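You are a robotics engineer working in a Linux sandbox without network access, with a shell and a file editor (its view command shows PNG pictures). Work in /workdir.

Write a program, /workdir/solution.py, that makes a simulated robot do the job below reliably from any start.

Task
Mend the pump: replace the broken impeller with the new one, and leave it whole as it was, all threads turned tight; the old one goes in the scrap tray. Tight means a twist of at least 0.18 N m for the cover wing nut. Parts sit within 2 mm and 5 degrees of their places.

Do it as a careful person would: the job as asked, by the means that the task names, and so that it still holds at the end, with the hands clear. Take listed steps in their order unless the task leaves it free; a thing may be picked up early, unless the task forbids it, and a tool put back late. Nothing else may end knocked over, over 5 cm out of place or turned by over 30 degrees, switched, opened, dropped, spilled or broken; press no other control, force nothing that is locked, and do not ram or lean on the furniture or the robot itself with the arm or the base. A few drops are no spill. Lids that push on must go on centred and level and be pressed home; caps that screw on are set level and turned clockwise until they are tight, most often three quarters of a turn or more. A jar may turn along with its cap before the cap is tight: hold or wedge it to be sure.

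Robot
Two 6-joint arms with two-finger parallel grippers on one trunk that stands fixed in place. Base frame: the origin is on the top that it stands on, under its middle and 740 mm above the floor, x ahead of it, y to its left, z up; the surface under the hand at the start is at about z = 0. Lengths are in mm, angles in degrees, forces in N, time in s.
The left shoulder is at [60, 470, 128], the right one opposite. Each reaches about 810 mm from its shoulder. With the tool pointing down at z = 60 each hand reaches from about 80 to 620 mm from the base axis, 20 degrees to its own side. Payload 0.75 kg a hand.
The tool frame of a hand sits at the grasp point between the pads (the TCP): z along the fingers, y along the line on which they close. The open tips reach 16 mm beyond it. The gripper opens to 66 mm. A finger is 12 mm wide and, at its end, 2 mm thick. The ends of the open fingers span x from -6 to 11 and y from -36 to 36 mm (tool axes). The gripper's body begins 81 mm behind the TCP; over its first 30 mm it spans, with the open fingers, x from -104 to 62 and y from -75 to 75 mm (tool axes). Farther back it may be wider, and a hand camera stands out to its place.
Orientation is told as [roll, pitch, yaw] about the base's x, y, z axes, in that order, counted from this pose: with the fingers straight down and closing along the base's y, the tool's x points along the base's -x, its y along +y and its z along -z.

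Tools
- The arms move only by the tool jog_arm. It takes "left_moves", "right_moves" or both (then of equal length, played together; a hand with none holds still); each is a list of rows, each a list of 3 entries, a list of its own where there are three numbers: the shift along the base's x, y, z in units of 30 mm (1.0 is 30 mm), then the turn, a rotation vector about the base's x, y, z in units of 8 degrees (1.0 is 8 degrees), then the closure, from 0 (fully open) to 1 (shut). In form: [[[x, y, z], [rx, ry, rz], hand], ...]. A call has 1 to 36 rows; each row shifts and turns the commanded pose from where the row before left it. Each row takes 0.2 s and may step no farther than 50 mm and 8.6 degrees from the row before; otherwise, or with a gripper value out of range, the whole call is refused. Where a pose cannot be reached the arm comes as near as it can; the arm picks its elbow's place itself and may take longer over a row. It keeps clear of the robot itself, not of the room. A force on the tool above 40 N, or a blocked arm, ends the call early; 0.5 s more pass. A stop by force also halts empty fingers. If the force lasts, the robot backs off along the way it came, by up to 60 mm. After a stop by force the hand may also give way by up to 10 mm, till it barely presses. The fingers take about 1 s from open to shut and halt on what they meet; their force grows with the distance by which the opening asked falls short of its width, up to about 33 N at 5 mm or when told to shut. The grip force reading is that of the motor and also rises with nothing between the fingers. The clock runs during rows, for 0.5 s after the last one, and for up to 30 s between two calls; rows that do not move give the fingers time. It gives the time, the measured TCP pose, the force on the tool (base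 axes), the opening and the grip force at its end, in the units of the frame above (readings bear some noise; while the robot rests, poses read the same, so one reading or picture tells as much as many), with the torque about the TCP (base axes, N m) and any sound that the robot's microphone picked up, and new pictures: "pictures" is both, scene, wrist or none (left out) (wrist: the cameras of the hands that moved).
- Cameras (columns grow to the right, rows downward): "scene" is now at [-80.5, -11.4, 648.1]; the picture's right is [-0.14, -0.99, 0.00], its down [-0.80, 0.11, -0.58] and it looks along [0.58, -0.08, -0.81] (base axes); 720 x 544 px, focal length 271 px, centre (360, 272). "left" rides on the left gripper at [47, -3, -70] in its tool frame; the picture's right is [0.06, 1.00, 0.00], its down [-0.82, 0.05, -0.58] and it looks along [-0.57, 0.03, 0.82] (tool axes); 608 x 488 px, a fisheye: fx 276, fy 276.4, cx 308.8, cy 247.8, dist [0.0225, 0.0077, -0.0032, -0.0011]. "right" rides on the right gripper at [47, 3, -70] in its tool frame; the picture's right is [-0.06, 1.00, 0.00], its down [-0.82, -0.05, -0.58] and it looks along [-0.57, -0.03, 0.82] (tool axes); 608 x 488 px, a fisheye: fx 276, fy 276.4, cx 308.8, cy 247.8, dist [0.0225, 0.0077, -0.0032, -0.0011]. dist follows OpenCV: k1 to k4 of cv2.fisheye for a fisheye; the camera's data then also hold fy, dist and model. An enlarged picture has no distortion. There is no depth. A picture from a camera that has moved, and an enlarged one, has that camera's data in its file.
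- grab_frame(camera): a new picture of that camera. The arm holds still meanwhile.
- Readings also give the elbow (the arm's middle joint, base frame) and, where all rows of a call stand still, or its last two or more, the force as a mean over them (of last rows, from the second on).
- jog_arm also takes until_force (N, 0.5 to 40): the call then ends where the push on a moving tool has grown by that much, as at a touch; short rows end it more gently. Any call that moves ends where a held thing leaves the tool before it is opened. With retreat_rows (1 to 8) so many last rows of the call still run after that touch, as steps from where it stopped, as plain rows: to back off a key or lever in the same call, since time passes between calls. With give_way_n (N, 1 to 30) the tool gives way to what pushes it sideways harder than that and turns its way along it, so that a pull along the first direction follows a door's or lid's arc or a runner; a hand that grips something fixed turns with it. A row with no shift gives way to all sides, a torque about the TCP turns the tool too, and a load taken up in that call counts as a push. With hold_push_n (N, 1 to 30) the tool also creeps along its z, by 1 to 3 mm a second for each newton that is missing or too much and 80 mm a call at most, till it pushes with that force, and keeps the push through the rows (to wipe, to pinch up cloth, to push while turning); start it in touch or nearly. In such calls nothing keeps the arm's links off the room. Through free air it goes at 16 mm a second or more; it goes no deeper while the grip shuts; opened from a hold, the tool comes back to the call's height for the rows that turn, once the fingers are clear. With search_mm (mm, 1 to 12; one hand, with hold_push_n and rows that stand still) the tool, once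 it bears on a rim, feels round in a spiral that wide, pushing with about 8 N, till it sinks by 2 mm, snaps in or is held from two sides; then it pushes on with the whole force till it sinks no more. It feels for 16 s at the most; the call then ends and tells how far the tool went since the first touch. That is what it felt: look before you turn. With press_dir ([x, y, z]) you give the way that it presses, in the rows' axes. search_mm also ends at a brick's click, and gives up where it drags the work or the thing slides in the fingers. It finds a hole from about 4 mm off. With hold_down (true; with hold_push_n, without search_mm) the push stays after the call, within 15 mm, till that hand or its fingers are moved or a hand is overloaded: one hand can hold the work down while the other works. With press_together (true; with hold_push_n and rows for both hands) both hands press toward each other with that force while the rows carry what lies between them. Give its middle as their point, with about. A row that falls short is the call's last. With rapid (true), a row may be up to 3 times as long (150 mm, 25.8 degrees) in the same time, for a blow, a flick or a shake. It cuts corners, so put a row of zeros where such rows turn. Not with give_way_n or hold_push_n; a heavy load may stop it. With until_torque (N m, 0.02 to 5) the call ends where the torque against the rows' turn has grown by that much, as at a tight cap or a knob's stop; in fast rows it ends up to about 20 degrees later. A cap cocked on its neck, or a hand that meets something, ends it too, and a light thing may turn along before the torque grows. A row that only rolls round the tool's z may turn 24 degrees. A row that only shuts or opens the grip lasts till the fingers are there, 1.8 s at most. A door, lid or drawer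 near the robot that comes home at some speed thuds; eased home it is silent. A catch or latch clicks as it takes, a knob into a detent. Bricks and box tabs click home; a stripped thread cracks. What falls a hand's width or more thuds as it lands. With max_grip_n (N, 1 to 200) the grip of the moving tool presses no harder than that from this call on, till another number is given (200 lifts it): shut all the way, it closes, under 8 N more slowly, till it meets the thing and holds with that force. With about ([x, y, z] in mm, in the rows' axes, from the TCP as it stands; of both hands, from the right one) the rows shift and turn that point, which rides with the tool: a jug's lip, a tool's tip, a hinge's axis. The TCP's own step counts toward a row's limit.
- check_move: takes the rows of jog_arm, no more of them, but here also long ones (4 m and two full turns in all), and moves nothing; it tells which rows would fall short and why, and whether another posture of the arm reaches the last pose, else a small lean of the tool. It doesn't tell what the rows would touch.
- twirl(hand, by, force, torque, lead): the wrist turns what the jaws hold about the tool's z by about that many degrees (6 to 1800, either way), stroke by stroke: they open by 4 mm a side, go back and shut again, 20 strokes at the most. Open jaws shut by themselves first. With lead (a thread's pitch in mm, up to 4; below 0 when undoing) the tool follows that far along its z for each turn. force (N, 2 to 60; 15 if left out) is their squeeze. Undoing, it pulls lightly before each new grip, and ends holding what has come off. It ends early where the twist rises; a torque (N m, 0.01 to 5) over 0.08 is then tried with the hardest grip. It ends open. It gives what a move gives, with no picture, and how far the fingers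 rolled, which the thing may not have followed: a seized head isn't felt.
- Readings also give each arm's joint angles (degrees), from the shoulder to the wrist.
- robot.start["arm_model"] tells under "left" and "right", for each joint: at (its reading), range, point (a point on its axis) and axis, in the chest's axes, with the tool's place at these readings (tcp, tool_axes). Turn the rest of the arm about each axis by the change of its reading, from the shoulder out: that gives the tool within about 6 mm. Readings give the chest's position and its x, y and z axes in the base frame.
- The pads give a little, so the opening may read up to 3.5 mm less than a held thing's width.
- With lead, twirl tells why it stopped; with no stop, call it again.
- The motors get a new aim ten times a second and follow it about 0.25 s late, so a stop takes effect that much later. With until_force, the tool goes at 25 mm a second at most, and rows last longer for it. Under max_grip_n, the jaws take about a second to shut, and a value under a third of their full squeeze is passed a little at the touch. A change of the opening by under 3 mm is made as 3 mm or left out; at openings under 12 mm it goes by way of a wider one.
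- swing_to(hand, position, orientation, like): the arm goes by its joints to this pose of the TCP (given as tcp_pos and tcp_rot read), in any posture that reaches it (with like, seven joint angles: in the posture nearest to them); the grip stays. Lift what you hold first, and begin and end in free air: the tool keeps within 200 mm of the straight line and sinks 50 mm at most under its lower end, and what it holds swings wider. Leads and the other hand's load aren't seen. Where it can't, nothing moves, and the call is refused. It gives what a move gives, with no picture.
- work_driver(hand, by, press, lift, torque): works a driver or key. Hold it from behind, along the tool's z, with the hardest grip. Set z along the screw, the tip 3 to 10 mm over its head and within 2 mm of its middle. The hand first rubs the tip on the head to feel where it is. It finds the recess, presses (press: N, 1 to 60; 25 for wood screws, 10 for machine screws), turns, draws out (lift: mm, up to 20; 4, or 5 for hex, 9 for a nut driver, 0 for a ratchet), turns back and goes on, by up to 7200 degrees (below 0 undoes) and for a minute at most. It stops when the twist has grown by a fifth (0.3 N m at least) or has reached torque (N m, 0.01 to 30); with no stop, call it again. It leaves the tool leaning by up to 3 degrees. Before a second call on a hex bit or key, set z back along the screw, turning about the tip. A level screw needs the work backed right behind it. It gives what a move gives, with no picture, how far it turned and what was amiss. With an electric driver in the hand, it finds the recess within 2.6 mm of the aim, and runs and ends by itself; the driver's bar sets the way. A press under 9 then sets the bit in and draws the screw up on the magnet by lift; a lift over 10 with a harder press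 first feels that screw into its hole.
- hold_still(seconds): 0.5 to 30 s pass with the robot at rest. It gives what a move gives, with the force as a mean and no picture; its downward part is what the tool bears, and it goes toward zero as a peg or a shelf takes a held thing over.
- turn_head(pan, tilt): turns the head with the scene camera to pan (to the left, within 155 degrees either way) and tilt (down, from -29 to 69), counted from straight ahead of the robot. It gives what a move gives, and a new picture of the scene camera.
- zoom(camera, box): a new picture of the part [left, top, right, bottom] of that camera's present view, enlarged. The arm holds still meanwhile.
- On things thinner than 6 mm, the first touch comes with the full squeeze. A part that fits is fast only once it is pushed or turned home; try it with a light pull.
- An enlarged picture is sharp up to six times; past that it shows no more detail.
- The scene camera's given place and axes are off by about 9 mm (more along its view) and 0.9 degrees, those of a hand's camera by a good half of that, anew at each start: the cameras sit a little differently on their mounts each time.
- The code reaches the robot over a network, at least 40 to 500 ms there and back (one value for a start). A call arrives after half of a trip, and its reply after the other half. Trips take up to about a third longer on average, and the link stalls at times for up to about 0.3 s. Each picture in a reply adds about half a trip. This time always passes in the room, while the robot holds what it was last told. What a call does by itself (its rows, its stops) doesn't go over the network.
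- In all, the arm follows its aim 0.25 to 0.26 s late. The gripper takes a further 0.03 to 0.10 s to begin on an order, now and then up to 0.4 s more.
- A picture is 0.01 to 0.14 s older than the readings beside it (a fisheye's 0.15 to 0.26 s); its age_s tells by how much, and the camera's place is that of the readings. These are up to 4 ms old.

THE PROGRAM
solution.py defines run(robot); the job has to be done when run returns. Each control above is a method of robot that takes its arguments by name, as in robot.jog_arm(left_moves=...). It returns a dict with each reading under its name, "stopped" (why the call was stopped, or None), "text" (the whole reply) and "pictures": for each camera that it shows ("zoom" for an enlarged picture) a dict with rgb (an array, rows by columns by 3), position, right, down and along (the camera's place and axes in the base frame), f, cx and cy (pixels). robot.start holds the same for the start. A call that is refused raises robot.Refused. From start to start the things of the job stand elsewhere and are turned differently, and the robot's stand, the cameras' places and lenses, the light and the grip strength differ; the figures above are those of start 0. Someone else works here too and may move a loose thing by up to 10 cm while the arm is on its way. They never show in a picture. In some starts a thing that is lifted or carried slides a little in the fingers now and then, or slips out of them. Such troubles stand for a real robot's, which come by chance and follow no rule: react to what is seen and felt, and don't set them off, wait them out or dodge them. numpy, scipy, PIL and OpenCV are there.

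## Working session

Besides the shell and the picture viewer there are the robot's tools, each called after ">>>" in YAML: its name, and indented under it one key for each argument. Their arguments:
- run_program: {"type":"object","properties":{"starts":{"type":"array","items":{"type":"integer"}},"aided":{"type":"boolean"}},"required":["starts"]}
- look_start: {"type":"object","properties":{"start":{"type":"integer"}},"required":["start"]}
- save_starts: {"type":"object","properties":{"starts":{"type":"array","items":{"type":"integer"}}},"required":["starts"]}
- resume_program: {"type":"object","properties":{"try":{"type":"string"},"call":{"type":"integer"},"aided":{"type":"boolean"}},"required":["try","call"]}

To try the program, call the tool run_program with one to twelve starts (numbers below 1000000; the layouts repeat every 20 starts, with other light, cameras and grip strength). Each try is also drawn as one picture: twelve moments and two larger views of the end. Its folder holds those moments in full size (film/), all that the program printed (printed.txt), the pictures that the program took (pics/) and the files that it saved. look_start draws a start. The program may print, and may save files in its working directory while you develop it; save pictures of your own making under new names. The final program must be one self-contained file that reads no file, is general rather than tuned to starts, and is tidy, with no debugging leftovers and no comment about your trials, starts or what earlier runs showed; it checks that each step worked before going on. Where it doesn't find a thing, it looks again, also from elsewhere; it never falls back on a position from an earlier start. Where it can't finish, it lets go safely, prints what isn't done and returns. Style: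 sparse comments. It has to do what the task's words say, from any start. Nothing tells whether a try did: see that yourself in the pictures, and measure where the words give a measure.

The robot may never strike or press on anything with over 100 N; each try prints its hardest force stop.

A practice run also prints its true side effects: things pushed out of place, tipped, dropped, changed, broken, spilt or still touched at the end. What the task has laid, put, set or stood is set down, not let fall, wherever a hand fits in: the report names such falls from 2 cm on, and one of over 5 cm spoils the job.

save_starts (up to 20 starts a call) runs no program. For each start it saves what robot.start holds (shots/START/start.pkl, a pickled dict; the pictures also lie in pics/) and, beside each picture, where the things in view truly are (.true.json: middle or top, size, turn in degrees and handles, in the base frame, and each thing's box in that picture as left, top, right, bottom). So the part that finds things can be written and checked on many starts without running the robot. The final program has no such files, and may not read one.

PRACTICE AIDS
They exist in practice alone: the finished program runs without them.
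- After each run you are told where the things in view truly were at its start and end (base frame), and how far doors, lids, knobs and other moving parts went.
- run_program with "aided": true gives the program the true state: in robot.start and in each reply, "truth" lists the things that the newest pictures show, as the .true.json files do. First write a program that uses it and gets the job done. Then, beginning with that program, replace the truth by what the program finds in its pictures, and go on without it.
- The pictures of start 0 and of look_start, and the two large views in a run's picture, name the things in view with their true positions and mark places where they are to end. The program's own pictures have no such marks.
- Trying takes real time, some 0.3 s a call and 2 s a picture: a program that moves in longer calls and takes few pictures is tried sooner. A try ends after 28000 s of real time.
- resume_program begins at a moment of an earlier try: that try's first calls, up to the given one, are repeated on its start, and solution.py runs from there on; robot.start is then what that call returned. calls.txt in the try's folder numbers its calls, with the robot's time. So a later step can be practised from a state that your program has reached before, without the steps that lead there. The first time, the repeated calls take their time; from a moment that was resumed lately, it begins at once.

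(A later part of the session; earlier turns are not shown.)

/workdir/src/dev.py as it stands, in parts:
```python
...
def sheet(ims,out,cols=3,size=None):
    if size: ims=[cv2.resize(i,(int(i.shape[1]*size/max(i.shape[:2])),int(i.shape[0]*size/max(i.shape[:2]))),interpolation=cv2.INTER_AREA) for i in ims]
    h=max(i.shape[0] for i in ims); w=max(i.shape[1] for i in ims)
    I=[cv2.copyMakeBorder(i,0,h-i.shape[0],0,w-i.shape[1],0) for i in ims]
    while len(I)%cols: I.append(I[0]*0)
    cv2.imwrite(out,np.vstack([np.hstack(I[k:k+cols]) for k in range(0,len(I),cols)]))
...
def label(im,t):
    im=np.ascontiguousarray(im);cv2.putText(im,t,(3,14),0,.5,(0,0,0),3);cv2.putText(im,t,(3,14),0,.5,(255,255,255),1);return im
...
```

>>> run_program:
  starts: [200,201,202,203,204,205,206,207,208,209,217,219]

```text
start 200: the program ran to its end; ended at 1217 s after 860 calls; force stops 0; side effects: none; picture: runs/047_start200/film.png
truly, at the start (base frame, mm): drain pump middle [218.0, 43.0, 59.0], turned -105.0 degrees; new impeller middle [329.0, -200.0, 16.0], turned -96.0 degrees; lint screen middle [209.0, 45.0, 112.0], turned -105.0 degrees; pump cover middle [209.0, 45.0, 125.0], turned -105.0 degrees; cover wing nut middle [224.0, 103.0, 120.0], turned -105.0 degrees; cover wing nut middle [194.0, -13.0, 120.0], turned -105.0 degrees; scrap tray top [285.0, 231.0, 4.0], turned -78.0 degrees; drain pump leaflet middle [527.0, 18.0, 133.0], turned -89.0 degrees; blue parts tray middle [279.0, -246.0, 8.0], turned -96.0 degrees; scrap tray middle [285.0, 231.0, 18.0], turned -78.0 degrees; yellow t-shirt middle [387.0, 486.0, 34.0], its own corners (two of the hem, then the upper outer ends) [[387.0, 417.0, 2.0], [387.0, 474.0, 1.0], [480.0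, 515.0, 1.0], [305.0, 427.0, 5.0]], the middle of its top edge [392.0, 577.0, 2.0], 21% lying open
truly, at the end (base frame, mm): drain pump middle [219.0, 42.0, 59.0], turned -105.0 degrees; lint screen middle [211.0, 44.0, 112.0], turned -105.0 degrees; pump cover middle [210.0, 45.0, 125.0], turned -105.0 degrees; cover wing nut middle [225.0, 103.0, 120.0], turned 78.0 degrees; cover wing nut middle [195.0, -13.0, 120.0], turned 36.0 degrees; broken impeller middle [285.0, 230.0, 16.0], turned -81.0 degrees; scrap tray top [285.0, 231.0, 4.0], turned -78.0 degrees; blue parts tray middle [279.0, -246.0, 8.0], turned -96.0 degrees; scrap tray middle [285.0, 231.0, 18.0], turned -78.0 degrees; yellow t-shirt middle [387.0, 486.0, 34.0], its own corners (two of the hem, then the upper outer ends) [[387.0, 417.0, 2.0], [387.0, 474.0, 1.0], [480.0, 515.0, 1.0], [305.0, 427.0, 5.0]], the middle of its top edge [392.0, 577.0, 2.0], 21% lying open
Trouble: the wing nut is not where it was

start 201: the program ran to its end; ended at 1176 s after 846 calls; force stops 0; side effects: none; picture: runs/047_start201/film.png
truly, at the start (base frame, mm): drain pump middle [392.0, -23.0, 59.0], turned -71.0 degrees; new impeller middle [379.0, -243.0, 16.0], turned -81.0 degrees; pump cover middle [383.0, -26.0, 125.0], turned -71.0 degrees; cover wing nut middle [364.0, 30.0, 120.0], turned -71.0 degrees; cover wing nut middle [403.0, -83.0, 120.0], turned -71.0 degrees; scrap tray top [316.0, 185.0, 4.0], turned -89.0 degrees; scrap tray middle [316.0, 185.0, 18.0], turned -89.0 degrees; blue parts tray middle [342.0, -299.0, 8.0], turned -81.0 degrees; drain pump leaflet middle [600.0, -52.0, 133.0], turned -91.0 degrees; yellow t-shirt middle [436.0, 437.0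, 34.0], its own corners (two of the hem, then the upper outer ends) [[437.0, 368.0, 2.0], [437.0, 424.0, 1.0], [530.0, 465.0, 1.0], [355.0, 378.0, 5.0]], the middle of its top edge [442.0, 528.0, 2.0], 21% lying open
truly, at the end (base frame, mm): drain pump middle [391.0, -23.0, 59.0], turned -71.0 degrees; lint screen middle [381.0, -26.0, 112.0], turned -71.0 degrees; pump cover middle [381.0, -25.0, 125.0], turned -71.0 degrees; cover wing nut middle [363.0, 31.0, 120.0], turned 92.0 degrees; cover wing nut middle [402.0, -83.0, 120.0], turned 8.0 degrees; broken impeller middle [318.0, 185.0, 16.0], turned -25.0 degrees; scrap tray top [318.0, 185.0, 4.0], turned -89.0 degrees; blue parts tray middle [342.0, -299.0, 8.0], turned -81.0 degrees; yellow t-shirt middle [436.0, 437.0, 34.0], its own corners (two of the hem, then the upper outer ends) [[437.0, 368.0, 2.0], [437.0, 424.0, 1.0], [530.0, 465.0, 1.0], [355.0, 378.0, 5.0]], the middle of its top edge [442.0, 528.0, 2.0], 21% lying open; scrap tray middle [318.0, 185.0, 18.0], turned -89.0 degrees

start 202: the program ran to its end; ended at 1196 s after 835 calls; force stops 0; side effects: none; picture: runs/047_start202/film.png
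truly, at the start (base frame, mm): drain pump middle [272.0, -22.0, 59.0], turned -136.0 degrees; new impeller middle [363.0, -252.0, 16.0], turned -86.0 degrees; lint screen middle [266.0, -16.0, 112.0], turned -136.0 degrees; pump cover middle [266.0, -16.0, 125.0], turned -136.0 degrees; cover wing nut middle [309.0, 26.0, 120.0], turned -136.0 degrees; cover wing nut middle [223.0, -57.0, 120.0], turned -136.0 degrees; scrap tray top [327.0, 194.0, 4.0], turned -90.0 degrees; scrap tray middle [327.0, 194.0, 18.0], turned -90.0 degrees; drain pump leaflet middle [572.0, 44.0, 133.0], turned -92.0 degrees; blue parts tray middle [322.0, -305.0, 8.0], turned -86.0 degrees; yellow t-shirt middle [437.0, 436.0, 34.0], its own corners (two of the hem, then the upper outer ends) [[437.0, 367.0, 2.0], [437.0, 424.0, 1.0], [530.0, 465.0, 1.0], [355.0, 377.0, 5.0]], the middle of its top edge [442.0, 527.0, 2.0], 21% lying open
truly, at the end (base frame, mm): drain pump middle [273.0, -16.0, 59.0], turned -135.0 degrees; lint screen middle [267.0, -10.0, 112.0], turned -135.0 degrees; pump cover middle [267.0, -10.0, 125.0], turned -134.0 degrees; cover wing nut middle [309.0, 33.0, 120.0], turned 84.0 degrees; cover wing nut middle [225.0, -52.0, 120.0], turned 14.0 degrees; broken impeller middle [328.0, 195.0, 16.0], turned -115.0 degrees; scrap tray top [327.0, 194.0, 4.0], turned -90.0 degrees; blue parts tray middle [322.0, -305.0, 8.0], turned -86.0 degrees; scrap tray middle [327.0, 194.0, 18.0], turned -90.0 degrees; yellow t-shirt middle [437.0, 436.0, 34.0], its own corners (two of the hem, then the upper outer ends) [[437.0, 367.0, 2.0], [437.0, 424.0, 1.0], [530.0, 465.0, 1.0], [355.0, 377.0, 5.0]], the middle of its top edge [442.0, 527.0, 2.0], 21% lying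 open

start 203: the program ran to its end; ended at 1319 s after 846 calls; force stops 0; side effects: none; picture: runs/047_start203/film.png
truly, at the start (base frame, mm): drain pump middle [276.0, -11.0, 59.0], turned -95.0 degrees; new impeller middle [369.0, -256.0, 16.0], turned -89.0 degrees; lint screen middle [267.0, -10.0, 112.0], turned -95.0 degrees; pump cover middle [267.0, -10.0, 125.0], turned -95.0 degrees; cover wing nut middle [272.0, 49.0, 120.0], turned -95.0 degrees; cover wing nut middle [262.0, -70.0, 120.0], turned -95.0 degrees; scrap tray top [324.0, 196.0, 4.0], turned -95.0 degrees; scrap tray middle [324.0, 196.0, 18.0], turned -95.0 degrees; drain pump leaflet middle [576.0, -41.0, 133.0], turned -94.0 degrees; blue parts tray middle [325.0, -307.0, 8.0], turned -89.0 degrees; yellow t-shirt middle [436.0, 437.0, 34.0], its own corners (two of the hem, then the upper outer ends) [[437.0, 368.0, 2.0], [437.0, 424.0, 1.0], [530.0, 465.0, 1.0], [355.0, 378.0, 5.0]], the middle of its top edge [442.0, 528.0, 2.0], 21% lying open
truly, at the end (base frame, mm): drain pump middle [278.0, -12.0, 59.0], turned -96.0 degrees; lint screen middle [270.0, -10.0, 112.0], turned -96.0 degrees; pump cover middle [270.0, -10.0, 125.0], turned -96.0 degrees; cover wing nut middle [275.0, 49.0, 120.0], turned 58.0 degrees; cover wing nut middle [264.0, -71.0, 120.0], turned 30.0 degrees; broken impeller middle [324.0, 195.0, 16.0], turned -74.0 degrees; scrap tray top [324.0, 196.0, 4.0], turned -95.0 degrees; blue parts tray middle [325.0, -307.0, 8.0], turned -89.0 degrees; yellow t-shirt middle [436.0, 437.0, 34.0], its own corners (two of the hem, then the upper outer ends) [[437.0, 368.0, 2.0], [437.0, 424.0, 1.0], [530.0, 465.0, 1.0],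 [355.0, 378.0, 5.0]], the middle of its top edge [442.0, 528.0, 2.0], 21% lying open; scrap tray middle [324.0, 196.0, 18.0], turned -95.0 degrees

start 204: the program ran to its end; ended at 1080 s after 797 calls; force stops 0; side effects: none; picture: runs/047_start204/film.png
truly, at the start (base frame, mm): drain pump middle [300.0, -35.0, 59.0], turned -99.0 degrees; new impeller middle [370.0, -256.0, 16.0], turned -83.0 degrees; lint screen middle [291.0, -34.0, 112.0], turned -99.0 degrees; pump cover middle [291.0, -34.0, 125.0], turned -99.0 degrees; cover wing nut middle [301.0, 25.0, 120.0], turned -99.0 degrees; cover wing nut middle [282.0, -93.0, 120.0], turned -99.0 degrees; scrap tray top [337.0, 193.0, 4.0], turned -100.0 degrees; scrap tray middle [337.0, 193.0, 18.0], turned -100.0 degrees; blue parts tray middle [332.0, -311.0, 8.0], turned -83.0 degrees; drain pump leaflet middle [573.0, 62.0, 133.0], turned -94.0 degrees; yellow t-shirt middle [437.0, 436.0, 34.0], its own corners (two of the hem, then the upper outer ends) [[437.0, 367.0, 2.0], [437.0, 424.0, 1.0], [530.0, 465.0, 1.0], [355.0, 377.0, 5.0]], the middle of its top edge [442.0, 527.0, 2.0], 21% lying open
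truly, at the end (base frame, mm): drain pump middle [301.0, -33.0, 59.0], turned -98.0 degrees; lint screen middle [292.0, -33.0, 112.0], turned -98.0 degrees; pump cover middle [292.0, -33.0, 125.0], turned -98.0 degrees; cover wing nut middle [301.0, 27.0, 120.0], turned 80.0 degrees; cover wing nut middle [284.0, -92.0, 120.0], turned 17.0 degrees; broken impeller middle [337.0, 193.0, 16.0], turned -72.0 degrees; scrap tray top [337.0, 193.0, 4.0], turned -100.0 degrees; blue parts tray middle [332.0, -311.0, 8.0], turned -83.0 degrees; yellow t-shirt middle [437.0, 436.0, 34.0], its own corners (two of the hem, then the upper outer ends) [[437.0, 367.0, 2.0], [437.0, 424.0, 1.0], [530.0, 465.0, 1.0], [355.0, 377.0, 5.0]], the middle of its top edge [442.0, 527.0, 2.0], 21% lying open; scrap tray middle [337.0, 193.0, 18.0], turned -100.0 degrees

start 205: the program ran to its end; ended at 1067 s after 837 calls; force stops 0; side effects: none; picture: runs/047_start205/film.png
truly, at the start (base frame, mm): drain pump middle [347.0, 42.0, 59.0], turned -97.0 degrees; new impeller middle [395.0, -167.0, 16.0], turned -93.0 degrees; pump cover middle [338.0, 43.0, 125.0], turned -97.0 degrees; cover wing nut middle [345.0, 103.0, 120.0], turned -97.0 degrees; cover wing nut middle [331.0, -16.0, 120.0], turned -97.0 degrees; scrap tray top [340.0, 239.0, 4.0], turned -104.0 degrees; scrap tray middle [340.0, 239.0, 18.0], turned -104.0 degrees; yellow t-shirt middle [437.0, 486.0, 34.0], its own corners (two of the hem, then the upper outer ends) [[437.0, 417.0, 2.0], [437.0, 474.0, 1.0], [530.0, 515.0, 1.0], [355.0, 427.0, 5.0]], the middle of its top edge [442.0, 577.0, 2.0], 21% lying open; blue parts tray middle [348.0, -215.0, 8.0], turned -93.0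 degrees; drain pump leaflet middle [591.0, 0.0, 133.0], turned -90.0 degrees
truly, at the end (base frame, mm): drain pump middle [348.0, 41.0, 59.0], turned -97.0 degrees; lint screen middle [338.0, 43.0, 112.0], turned -97.0 degrees; pump cover middle [339.0, 43.0, 125.0], turned -97.0 degrees; cover wing nut middle [346.0, 102.0, 120.0], turned 90.0 degrees; cover wing nut middle [332.0, -17.0, 120.0], turned 22.0 degrees; broken impeller middle [339.0, 239.0, 16.0], turned -79.0 degrees; scrap tray top [340.0, 239.0, 4.0], turned -104.0 degrees; scrap tray middle [340.0, 239.0, 18.0], turned -104.0 degrees; blue parts tray middle [348.0, -215.0, 8.0], turned -93.0 degrees; yellow t-shirt middle [437.0, 486.0, 34.0], its own corners (two of the hem, then the upper outer ends) [[437.0, 417.0, 2.0], [437.0, 474.0, 1.0], [530.0, 515.0, 1.0], [355.0, 427.0, 5.0]], the middle of its top edge [442.0, 577.0, 2.0], 21% lying open

start 206: the program ran to its end; ended at 1191 s after 884 calls; force stops 0; side effects: none; picture: runs/047_start206/film.png
truly, at the start (base frame, mm): drain pump middle [334.0, -55.0, 59.0], turned -109.0 degrees; new impeller middle [325.0, -250.0, 16.0], turned -90.0 degrees; pump cover middle [325.0, -52.0, 125.0], turned -109.0 degrees; cover wing nut middle [345.0, 4.0, 120.0], turned -109.0 degrees; cover wing nut middle [306.0, -109.0, 120.0], turned -109.0 degrees; scrap tray top [308.0, 183.0, 4.0], turned -119.0 degrees; scrap tray middle [308.0, 183.0, 18.0], turned -119.0 degrees; blue parts tray middle [280.0, -300.0, 8.0], turned -90.0 degrees; drain pump leaflet middle [545.0, -89.0, 133.0], turned -88.0 degrees; yellow t-shirt middle [387.0, 436.0, 34.0], its own corners (two of the hem, then the upper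 outer ends) [[387.0, 367.0, 2.0], [387.0, 424.0, 1.0], [480.0, 465.0, 1.0], [305.0, 377.0, 5.0]], the middle of its top edge [392.0, 527.0, 2.0], 21% lying open
truly, at the end (base frame, mm): drain pump middle [335.0, -53.0, 59.0], turned -108.0 degrees; lint screen middle [325.0, -51.0, 112.0], turned -108.0 degrees; pump cover middle [325.0, -50.0, 125.0], turned -108.0 degrees; cover wing nut middle [345.0, 7.0, 120.0], turned 87.0 degrees; cover wing nut middle [307.0, -107.0, 120.0], turned 21.0 degrees; broken impeller middle [311.0, 180.0, 16.0], turned -64.0 degrees; scrap tray top [308.0, 183.0, 4.0], turned -119.0 degrees; blue parts tray middle [280.0, -300.0, 8.0], turned -90.0 degrees; yellow t-shirt middle [387.0, 436.0, 34.0], its own corners (two of the hem, then the upper outer ends) [[387.0, 367.0, 2.0], [387.0, 424.0, 1.0], [480.0, 465.0, 1.0], [305.0, 377.0, 5.0]], the middle of its top edge [392.0, 527.0, 2.0], 21% lying open; scrap tray middle [308.0, 183.0, 18.0], turned -119.0 degrees; drain pump leaflet middle [545.0, -89.0, 133.0], turned -88.0 degrees
Trouble: the scrap tray is not where it was

start 207: the program ran to its end; ended at 1286 s after 814 calls; force stops 0; side effects: none; picture: runs/047_start207/film.png
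truly, at the start (base frame, mm): drain pump middle [208.0, 17.0, 59.0], turned -147.0 degrees; new impeller middle [291.0, -206.0, 16.0], turned -73.0 degrees; pump cover middle [203.0, 24.0, 125.0], turned -147.0 degrees; cover wing nut middle [253.0, 58.0, 120.0], turned -147.0 degrees; cover wing nut middle [153.0, -9.0, 120.0], turned -147.0 degrees; scrap tray top [253.0, 241.0, 4.0], turned -121.0 degrees; scrap tray middle [253.0, 241.0, 18.0], turned -121.0 degrees; drain pump leaflet middle [502.0, 106.0, 133.0], turned -90.0 degrees; yellow t-shirt middle [337.0, 486.0, 34.0], its own corners (two of the hem, then the upper outer ends) [[337.0, 417.0, 2.0], [337.0, 474.0, 1.0], [430.0, 515.0, 1.0], [255.0, 427.0, 5.0]], the middle of its top edge [342.0, 577.0, 2.0], 21% lying open; blue parts tray middle [262.0, -267.0, 8.0], turned -73.0 degrees
truly, at the end (base frame, mm): drain pump middle [208.0, 17.0, 59.0], turned -145.0 degrees; lint screen middle [203.0, 25.0, 112.0], turned -145.0 degrees; pump cover middle [204.0, 25.0, 125.0], turned -146.0 degrees; cover wing nut middle [252.0, 59.0, 120.0], turned 82.0 degrees; cover wing nut middle [154.0, -10.0, 120.0], turned 42.0 degrees; broken impeller middle [256.0, 238.0, 16.0], turned -121.0 degrees; scrap tray top [253.0, 241.0, 4.0], turned -121.0 degrees; blue parts tray middle [262.0, -267.0, 8.0], turned -73.0 degrees; scrap tray middle [253.0, 241.0, 18.0], turned -121.0 degrees; yellow t-shirt middle [337.0, 486.0, 34.0], its own corners (two of the hem, then the upper outer ends) [[337.0, 417.0, 2.0], [337.0, 474.0, 1.0], [430.0, 515.0, 1.0], [255.0, 427.0, 5.0]], the middle of its top edge [342.0, 577.0, 2.0], 21% lying open; drain pump leaflet middle [502.0, 106.0, 133.0], turned -90.0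 degrees

start 208: the program ran to its end; ended at 1069 s after 807 calls; force stops 0; side effects: none; picture: runs/047_start208/film.png
truly, at the start (base frame, mm): drain pump middle [243.0, -28.0, 59.0], turned -86.0 degrees; new impeller middle [376.0, -234.0, 16.0], turned -91.0 degrees; lint screen middle [234.0, -29.0, 112.0], turned -86.0 degrees; pump cover middle [234.0, -29.0, 125.0], turned -86.0 degrees; cover wing nut middle [231.0, 31.0, 120.0], turned -86.0 degrees; cover wing nut middle [238.0, -89.0, 120.0], turned -86.0 degrees; scrap tray top [328.0, 195.0, 4.0], turned -114.0 degrees; scrap tray middle [328.0, 195.0, 18.0], turned -114.0 degrees; blue parts tray middle [331.0, -284.0, 8.0], turned -91.0 degrees; drain pump leaflet middle [579.0, -70.0, 133.0], turned -86.0 degrees; yellow t-shirt middle [437.0, 436.0, 34.0], its own corners (two of the hem, then the upper outer ends) [[437.0, 367.0, 2.0], [437.0, 424.0, 1.0], [530.0, 465.0, 1.0], [355.0, 377.0, 5.0]], the middle of its top edge [442.0, 527.0, 2.0], 21% lying open
truly, at the end (base frame, mm): drain pump middle [244.0, -30.0, 59.0], turned -88.0 degrees; lint screen middle [235.0, -31.0, 112.0], turned -88.0 degrees; pump cover middle [235.0, -30.0, 125.0], turned -88.0 degrees; cover wing nut middle [233.0, 29.0, 120.0], turned 69.0 degrees; cover wing nut middle [238.0, -91.0, 120.0], turned 34.0 degrees; broken impeller middle [329.0, 193.0, 16.0], turned -63.0 degrees; scrap tray top [328.0, 195.0, 4.0], turned -114.0 degrees; blue parts tray middle [331.0, -284.0, 8.0], turned -91.0 degrees; yellow t-shirt middle [437.0, 436.0, 34.0], its own corners (two of the hem, then the upper outer ends) [[437.0, 367.0, 2.0], [437.0, 424.0, 1.0], [530.0, 465.0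, 1.0], [355.0, 377.0, 5.0]], the middle of its top edge [442.0, 527.0, 2.0], 21% lying open; scrap tray middle [328.0, 195.0, 18.0], turned -114.0 degrees; drain pump leaflet middle [579.0, -70.0, 133.0], turned -86.0 degrees

start 209: the program ran to its end; ended at 1171 s after 799 calls; force stops 0; side effects: none; picture: runs/047_start209/film.png
truly, at the start (base frame, mm): drain pump middle [259.0, -21.0, 59.0], turned -115.0 degrees; new impeller middle [385.0, -256.0, 16.0], turned -92.0 degrees; lint screen middle [250.0, -17.0, 112.0], turned -115.0 degrees; pump cover middle [250.0, -17.0, 125.0], turned -115.0 degrees; cover wing nut middle [276.0, 37.0, 120.0], turned -115.0 degrees; cover wing nut middle [225.0, -72.0, 120.0], turned -115.0 degrees; scrap tray top [368.0, 182.0, 4.0], turned -101.0 degrees; scrap tray middle [368.0, 182.0, 18.0], turned -101.0 degrees; blue parts tray middle [338.0, -304.0, 8.0], turned -92.0 degrees; drain pump leaflet middle [582.0, -6.0, 133.0], turned -93.0 degrees; yellow t-shirt middle [436.0, 437.0, 34.0], its own corners (two of the hem, then the upper outer ends) [[437.0, 368.0, 2.0], [437.0, 424.0, 1.0], [530.0, 465.0, 1.0], [355.0, 378.0, 5.0]], the middle of its top edge [442.0, 528.0, 2.0], 21% lying open
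truly, at the end (base frame, mm): drain pump middle [259.0, -21.0, 59.0], turned -114.0 degrees; lint screen middle [250.0, -18.0, 112.0], turned -114.0 degrees; pump cover middle [251.0, -17.0, 125.0], turned -114.0 degrees; cover wing nut middle [275.0, 38.0, 120.0], turned 80.0 degrees; cover wing nut middle [226.0, -72.0, 120.0], turned 30.0 degrees; broken impeller middle [368.0, 184.0, 16.0], turned -90.0 degrees; scrap tray top [368.0, 182.0, 4.0], turned -101.0 degrees; blue parts tray middle [338.0, -304.0, 8.0], turned -92.0 degrees; yellow t-shirt middle [436.0, 437.0, 34.0], its own corners (two of the hem, then the upper outer ends) [[437.0, 368.0, 2.0], [437.0, 424.0, 1.0], [530.0, 465.0, 1.0], [355.0, 378.0, 5.0]], the middle of its top edge [442.0, 528.0, 2.0], 21% lying open; scrap tray middle [368.0, 182.0, 18.0], turned -101.0 degrees

start 217: the program ran to its end; ended at 1288 s after 851 calls; force stops 0; side effects: none; picture: runs/047_start217/film.png
truly, at the start (base frame, mm): drain pump middle [351.0, -12.0, 59.0], turned -88.0 degrees; new impeller middle [389.0, -238.0, 16.0], turned -91.0 degrees; pump cover middle [342.0, -12.0, 125.0], turned -88.0 degrees; cover wing nut middle [340.0, 48.0, 120.0], turned -88.0 degrees; cover wing nut middle [344.0, -72.0, 120.0], turned -88.0 degrees; scrap tray top [332.0, 186.0, 4.0], turned -60.0 degrees; scrap tray middle [332.0, 186.0, 18.0], turned -60.0 degrees; blue parts tray middle [343.0, -288.0, 8.0], turned -91.0 degrees; drain pump leaflet middle [576.0, -109.0, 133.0], turned -89.0 degrees; yellow t-shirt middle [436.0, 437.0, 34.0], its own corners (two of the hem, then the upper outer ends) [[437.0, 368.0, 2.0], [437.0, 424.0, 1.0], [530.0, 465.0, 1.0], [355.0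, 378.0, 5.0]], the middle of its top edge [442.0, 528.0, 2.0], 21% lying open
truly, at the end (base frame, mm): drain pump middle [353.0, -13.0, 59.0], turned -89.0 degrees; lint screen middle [343.0, -13.0, 112.0], turned -89.0 degrees; pump cover middle [344.0, -13.0, 125.0], turned -89.0 degrees; cover wing nut middle [342.0, 46.0, 120.0], turned 89.0 degrees; cover wing nut middle [345.0, -73.0, 120.0], turned 42.0 degrees; broken impeller middle [333.0, 184.0, 16.0], turned -74.0 degrees; scrap tray top [332.0, 186.0, 4.0], turned -60.0 degrees; blue parts tray middle [343.0, -288.0, 8.0], turned -91.0 degrees; yellow t-shirt middle [436.0, 437.0, 34.0], its own corners (two of the hem, then the upper outer ends) [[437.0, 368.0, 2.0], [437.0, 424.0, 1.0], [530.0, 465.0, 1.0], [355.0, 378.0, 5.0]], the middle of its top edge [442.0, 528.0, 2.0], 21% lying open; scrap tray middle [332.0, 186.0, 18.0], turned -60.0 degrees; drain pump leaflet middle [576.0, -109.0, 133.0], turned -89.0 degrees
Trouble: the new impeller is not where it was

start 219: the program ran to its end; ended at 1166 s after 879 calls; force stops 0; side effects: none; picture: runs/047_start219/film.png
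truly, at the start (base frame, mm): drain pump middle [242.0, 56.0, 59.0], turned -42.0 degrees; new impeller middle [380.0, -150.0, 16.0], turned -90.0 degrees; lint screen middle [236.0, 49.0, 112.0], turned -42.0 degrees; pump cover middle [236.0, 49.0, 125.0], turned -42.0 degrees; cover wing nut middle [192.0, 89.0, 120.0], turned -42.0 degrees; cover wing nut middle [281.0, 9.0, 120.0], turned -42.0 degrees; scrap tray top [310.0, 297.0, 4.0], turned -88.0 degrees; blue parts tray middle [335.0, -200.0, 8.0], turned -90.0 degrees; scrap tray middle [310.0, 297.0, 18.0], turned -88.0 degrees; drain pump leaflet middle [565.0, 130.0, 133.0], turned -88.0 degrees; yellow t-shirt middle [437.0, 536.0, 34.0], its own corners (two of the hem, then the upper outer ends) [[437.0, 467.0, 2.0], [437.0, 524.0, 1.0], [530.0, 565.0, 1.0], [355.0, 477.0, 5.0]], the middle of its top edge [442.0, 627.0, 2.0], 21% lying open
truly, at the end (base frame, mm): drain pump middle [243.0, 57.0, 59.0], turned -42.0 degrees; pump cover middle [237.0, 51.0, 125.0], turned -42.0 degrees; cover wing nut middle [192.0, 91.0, 120.0], turned 76.0 degrees; cover wing nut middle [282.0, 11.0, 120.0], turned 85.0 degrees; broken impeller middle [311.0, 296.0, 16.0], turned -10.0 degrees; scrap tray top [311.0, 297.0, 4.0], turned -88.0 degrees; scrap tray middle [311.0, 297.0, 18.0], turned -88.0 degrees; blue parts tray middle [335.0, -200.0, 8.0], turned -90.0 degrees; yellow t-shirt middle [437.0, 536.0, 34.0], its own corners (two of the hem, then the upper outer ends) [[437.0, 467.0, 2.0], [437.0, 524.0, 1.0], [530.0, 565.0, 1.0], [355.0, 477.0, 5.0]], the middle of its top edge [442.0, 627.0, 2.0], 21% lying open; drain pump leaflet middle [565.0, 130.0, 133.0], turned -88.0 degrees
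```

```bash
cd /workdir && cmp final.py solution.py && echo same; ls runs/047_start219 runs/047_start219/film; head -c 600 runs/047_start219/calls.txt; echo; tail -n 12 runs/047_start219/calls.txt | cut -c1-260; for d in runs/047_*; do echo "$d: $(cat $d/printed.txt | tr '\n' '|')"; done
```

```text
same
runs/047_start219:
calls.txt
film
film.png
pics
printed.txt
solution.py

runs/047_start219/film:
00_0s.png
01_40s.png
02_83s.png
03_139s.png
04_214s.png
05_322s.png
06_498s.png
07_547s.png
08_655s.png
09_807s.png
10_994s.png
11_1166s.png
1 0.8 s swing_to
2 3.7 s jog_arm
3 4.6 s swing_to
4 8.8 s jog_arm
5 8.9 s grab_frame
6 12.3 s zoom
7 14.7 s grab_frame
8 15.8 s zoom
9 16.6 s grab_frame
10 17.6 s zoom
11 18.4 s zoom
12 19.1 s zoom
13 19.8 s zoom
14 20.5 s zoom
15 21.4 s zoom
16 22.2 s zoom
17 23.1 s zoom
18 24.2 s zoom
19 25.5 s zoom
20 26.5 s zoom
21 27.6 s zoom
22 28.8 s zoom
23 30.1 s zoom
24 31.0 s zoom
25 32.2 s zoom
26 33.6 s zoom
27 34.8 s zoom
28 36.0 s zoom
29 37.0 s zoom
30 38.4 s zoom
31 39.7 s zoom
32 40.8 s zoom
33 42.1 s zoom
34 43.1 s zoom
35 44.0 s zoom
36 45.0 s zoom
37 46.1 s zoom
38 47.3 s zoom
39 48.7 s zo
868 1151.2 s jog_arm
869 1152.2 s swing_to
870 1152.7 s zoom
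871 1153.7 s swing_to
872 1155.1 s jog_arm
873 1156.2 s swing_to
874 1157.3 s swing_to
875 1158.2 s swing_to
876 1159.2 s swing_to
877 1160.4 s jog_arm
878 1161.4 s swing_to
879 1165.8 s jog_arm
runs/047_start200: Trouble: the wing nut is not where it was|
runs/047_start201: 
runs/047_start202: 
runs/047_start203: 
runs/047_start204: 
runs/047_start205: 
runs/047_start206: Trouble: the scrap tray is not where it was|
runs/047_start207: 
runs/047_start208: 
runs/047_start209: 
runs/047_start217: Trouble: the new impeller is not where it was|
runs/047_start219: 
```

View /workdir/runs/047_start219/film.png

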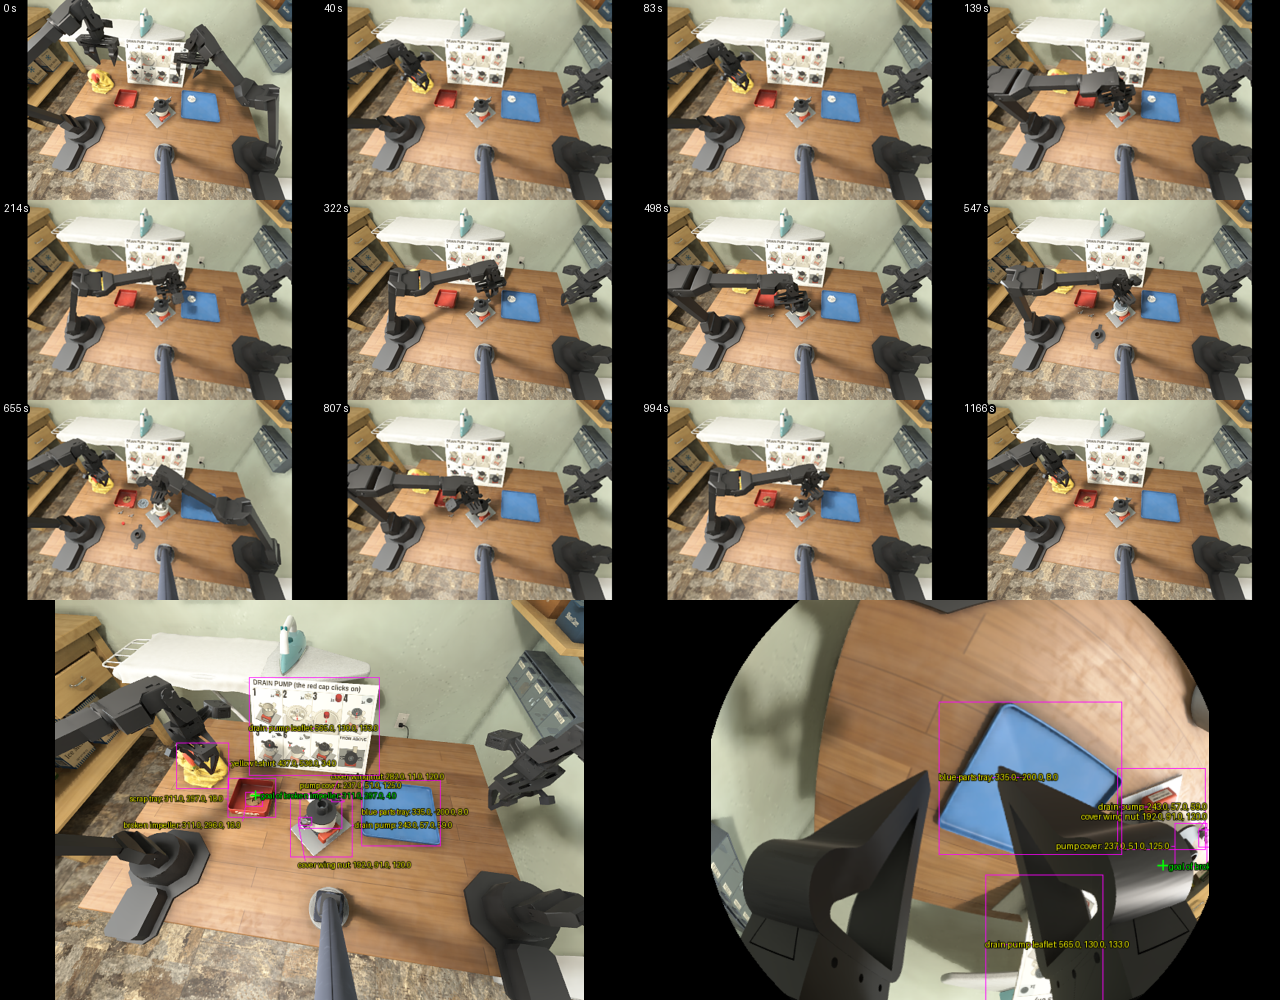

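```bash
cd /workdir && ls runs/047_start219/pics | wc -l && ls runs/047_start219/pics | grep png | tail -n 75 | tr '\n' ' '; echo; grep -n "zoom\|grab_frame\|turn_head" runs/047_start219/calls.txt | wc -l; f=$(ls runs/047_start219/pics/*zoom.json | tail -1); cat $f
```

```text
394
434_zoom.png 435_scene.png 437_left.png 445_scene.png 447_zoom.png 454_zoom.png 455_scene.png 457_left.png 465_left.png 477_scene.png 479_zoom.png 486_zoom.png 488_left.png 497_zoom.png 499_left.png 502_zoom.png 509_zoom.png 512_zoom.png 514_zoom.png 522_zoom.png 524_zoom.png 525_right.png 546_zoom.png 547_right.png 550_zoom.png 560_zoom.png 562_zoom.png 563_left.png 574_zoom.png 575_left.png 577_zoom.png 585_zoom.png 587_zoom.png 588_left.png 601_zoom.png 602_left.png 604_zoom.png 613_zoom.png 615_zoom.png 616_left.png 627_zoom.png 628_left.png 630_zoom.png 639_zoom.png 641_zoom.png 642_left.png 643_zoom.png 662_zoom.png 670_zoom.png 678_zoom.png 688_zoom.png 697_zoom.png 706_zoom.png 714_zoom.png 723_zoom.png 732_zoom.png 742_zoom.png 750_zoom.png 768_zoom.png 777_zoom.png 779_zoom.png 780_left.png 781_zoom.png 799_zoom.png 808_zoom.png 821_zoom.png 835_zoom.png 850_zoom.png 860_zoom.png 871_zoom.png 879_zoom.png 891_zoom.png 899_zoom.png 909_zoom.png 924_zoom.png 
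194
{"position": [266.2, 50.0, 196.6], "right": [0.9769, 0.2123, 0.0268], "down": [0.1562, -0.7932, 0.5886], "along": [0.1463, -0.5708, -0.808], "f": 933.1, "cx": 318.4, "cy": 346.8, "age_s": 0.218}
```

```bash
cd /workdir && cat > tmp/chk.py <<'EOF'
import sys,glob,os,re,cv2,numpy as np
sys.path.insert(0,'src')
from dev import sheet,label
rows=[]
for r in sorted(glob.glob('runs/%s_*'%sys.argv[1])):
    calls=[l.split()[3] for l in open(r+'/calls.txt') if len(l.split())>3]
    pics=sorted((p for p in glob.glob(r+'/pics/*.png') if not os.path.basename(p).startswith('000')),key=lambda p:int(os.path.basename(p).split('_')[0]))
    idx=[i for i,c in enumerate(calls) if c in('zoom','grab_frame','turn_head')]
    assert len(idx)==len(pics),(r,len(idx),len(pics))
    at=dict(zip(idx,pics));sel=[]
    for i in idx:
        if calls[i-2:i+2]==['jog_arm','swing_to','zoom','grab_frame'] and 'scene' not in at[i+1]: sel.append(at[i])
    print(r,[os.path.basename(p)[:-9] for p in sel])
    ims=[cv2.imread(p) for p in sel[-4:]]
    ims=[label(cv2.resize(i,(230,230),interpolation=cv2.INTER_AREA),r[-3:]) for i in ims]
    rows+=ims+[np.zeros((230,230,3),np.uint8)]*(4-len(ims))
sheet(rows,'tmp/a.jpg',8)
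EOF
python3 tmp/chk.py 047
```

```text
runs/047_start200 ['489', '519', '549', '580']
runs/047_start201 ['504', '533', '567', '602']
runs/047_start202 ['495', '536', '564', '589']
runs/047_start203 ['488', '521', '554', '585']
runs/047_start204 ['489', '516', '543', '569']
runs/047_start205 ['518', '547', '574', '599']
runs/047_start206 ['534', '568', '596', '632']
runs/047_start207 ['496', '524', '553', '583']
runs/047_start208 ['471', '500', '529', '562']
runs/047_start209 ['482', '508', '535', '569']
runs/047_start217 ['512', '538', '564', '606']
runs/047_start219 ['546', '574', '601', '627']
```

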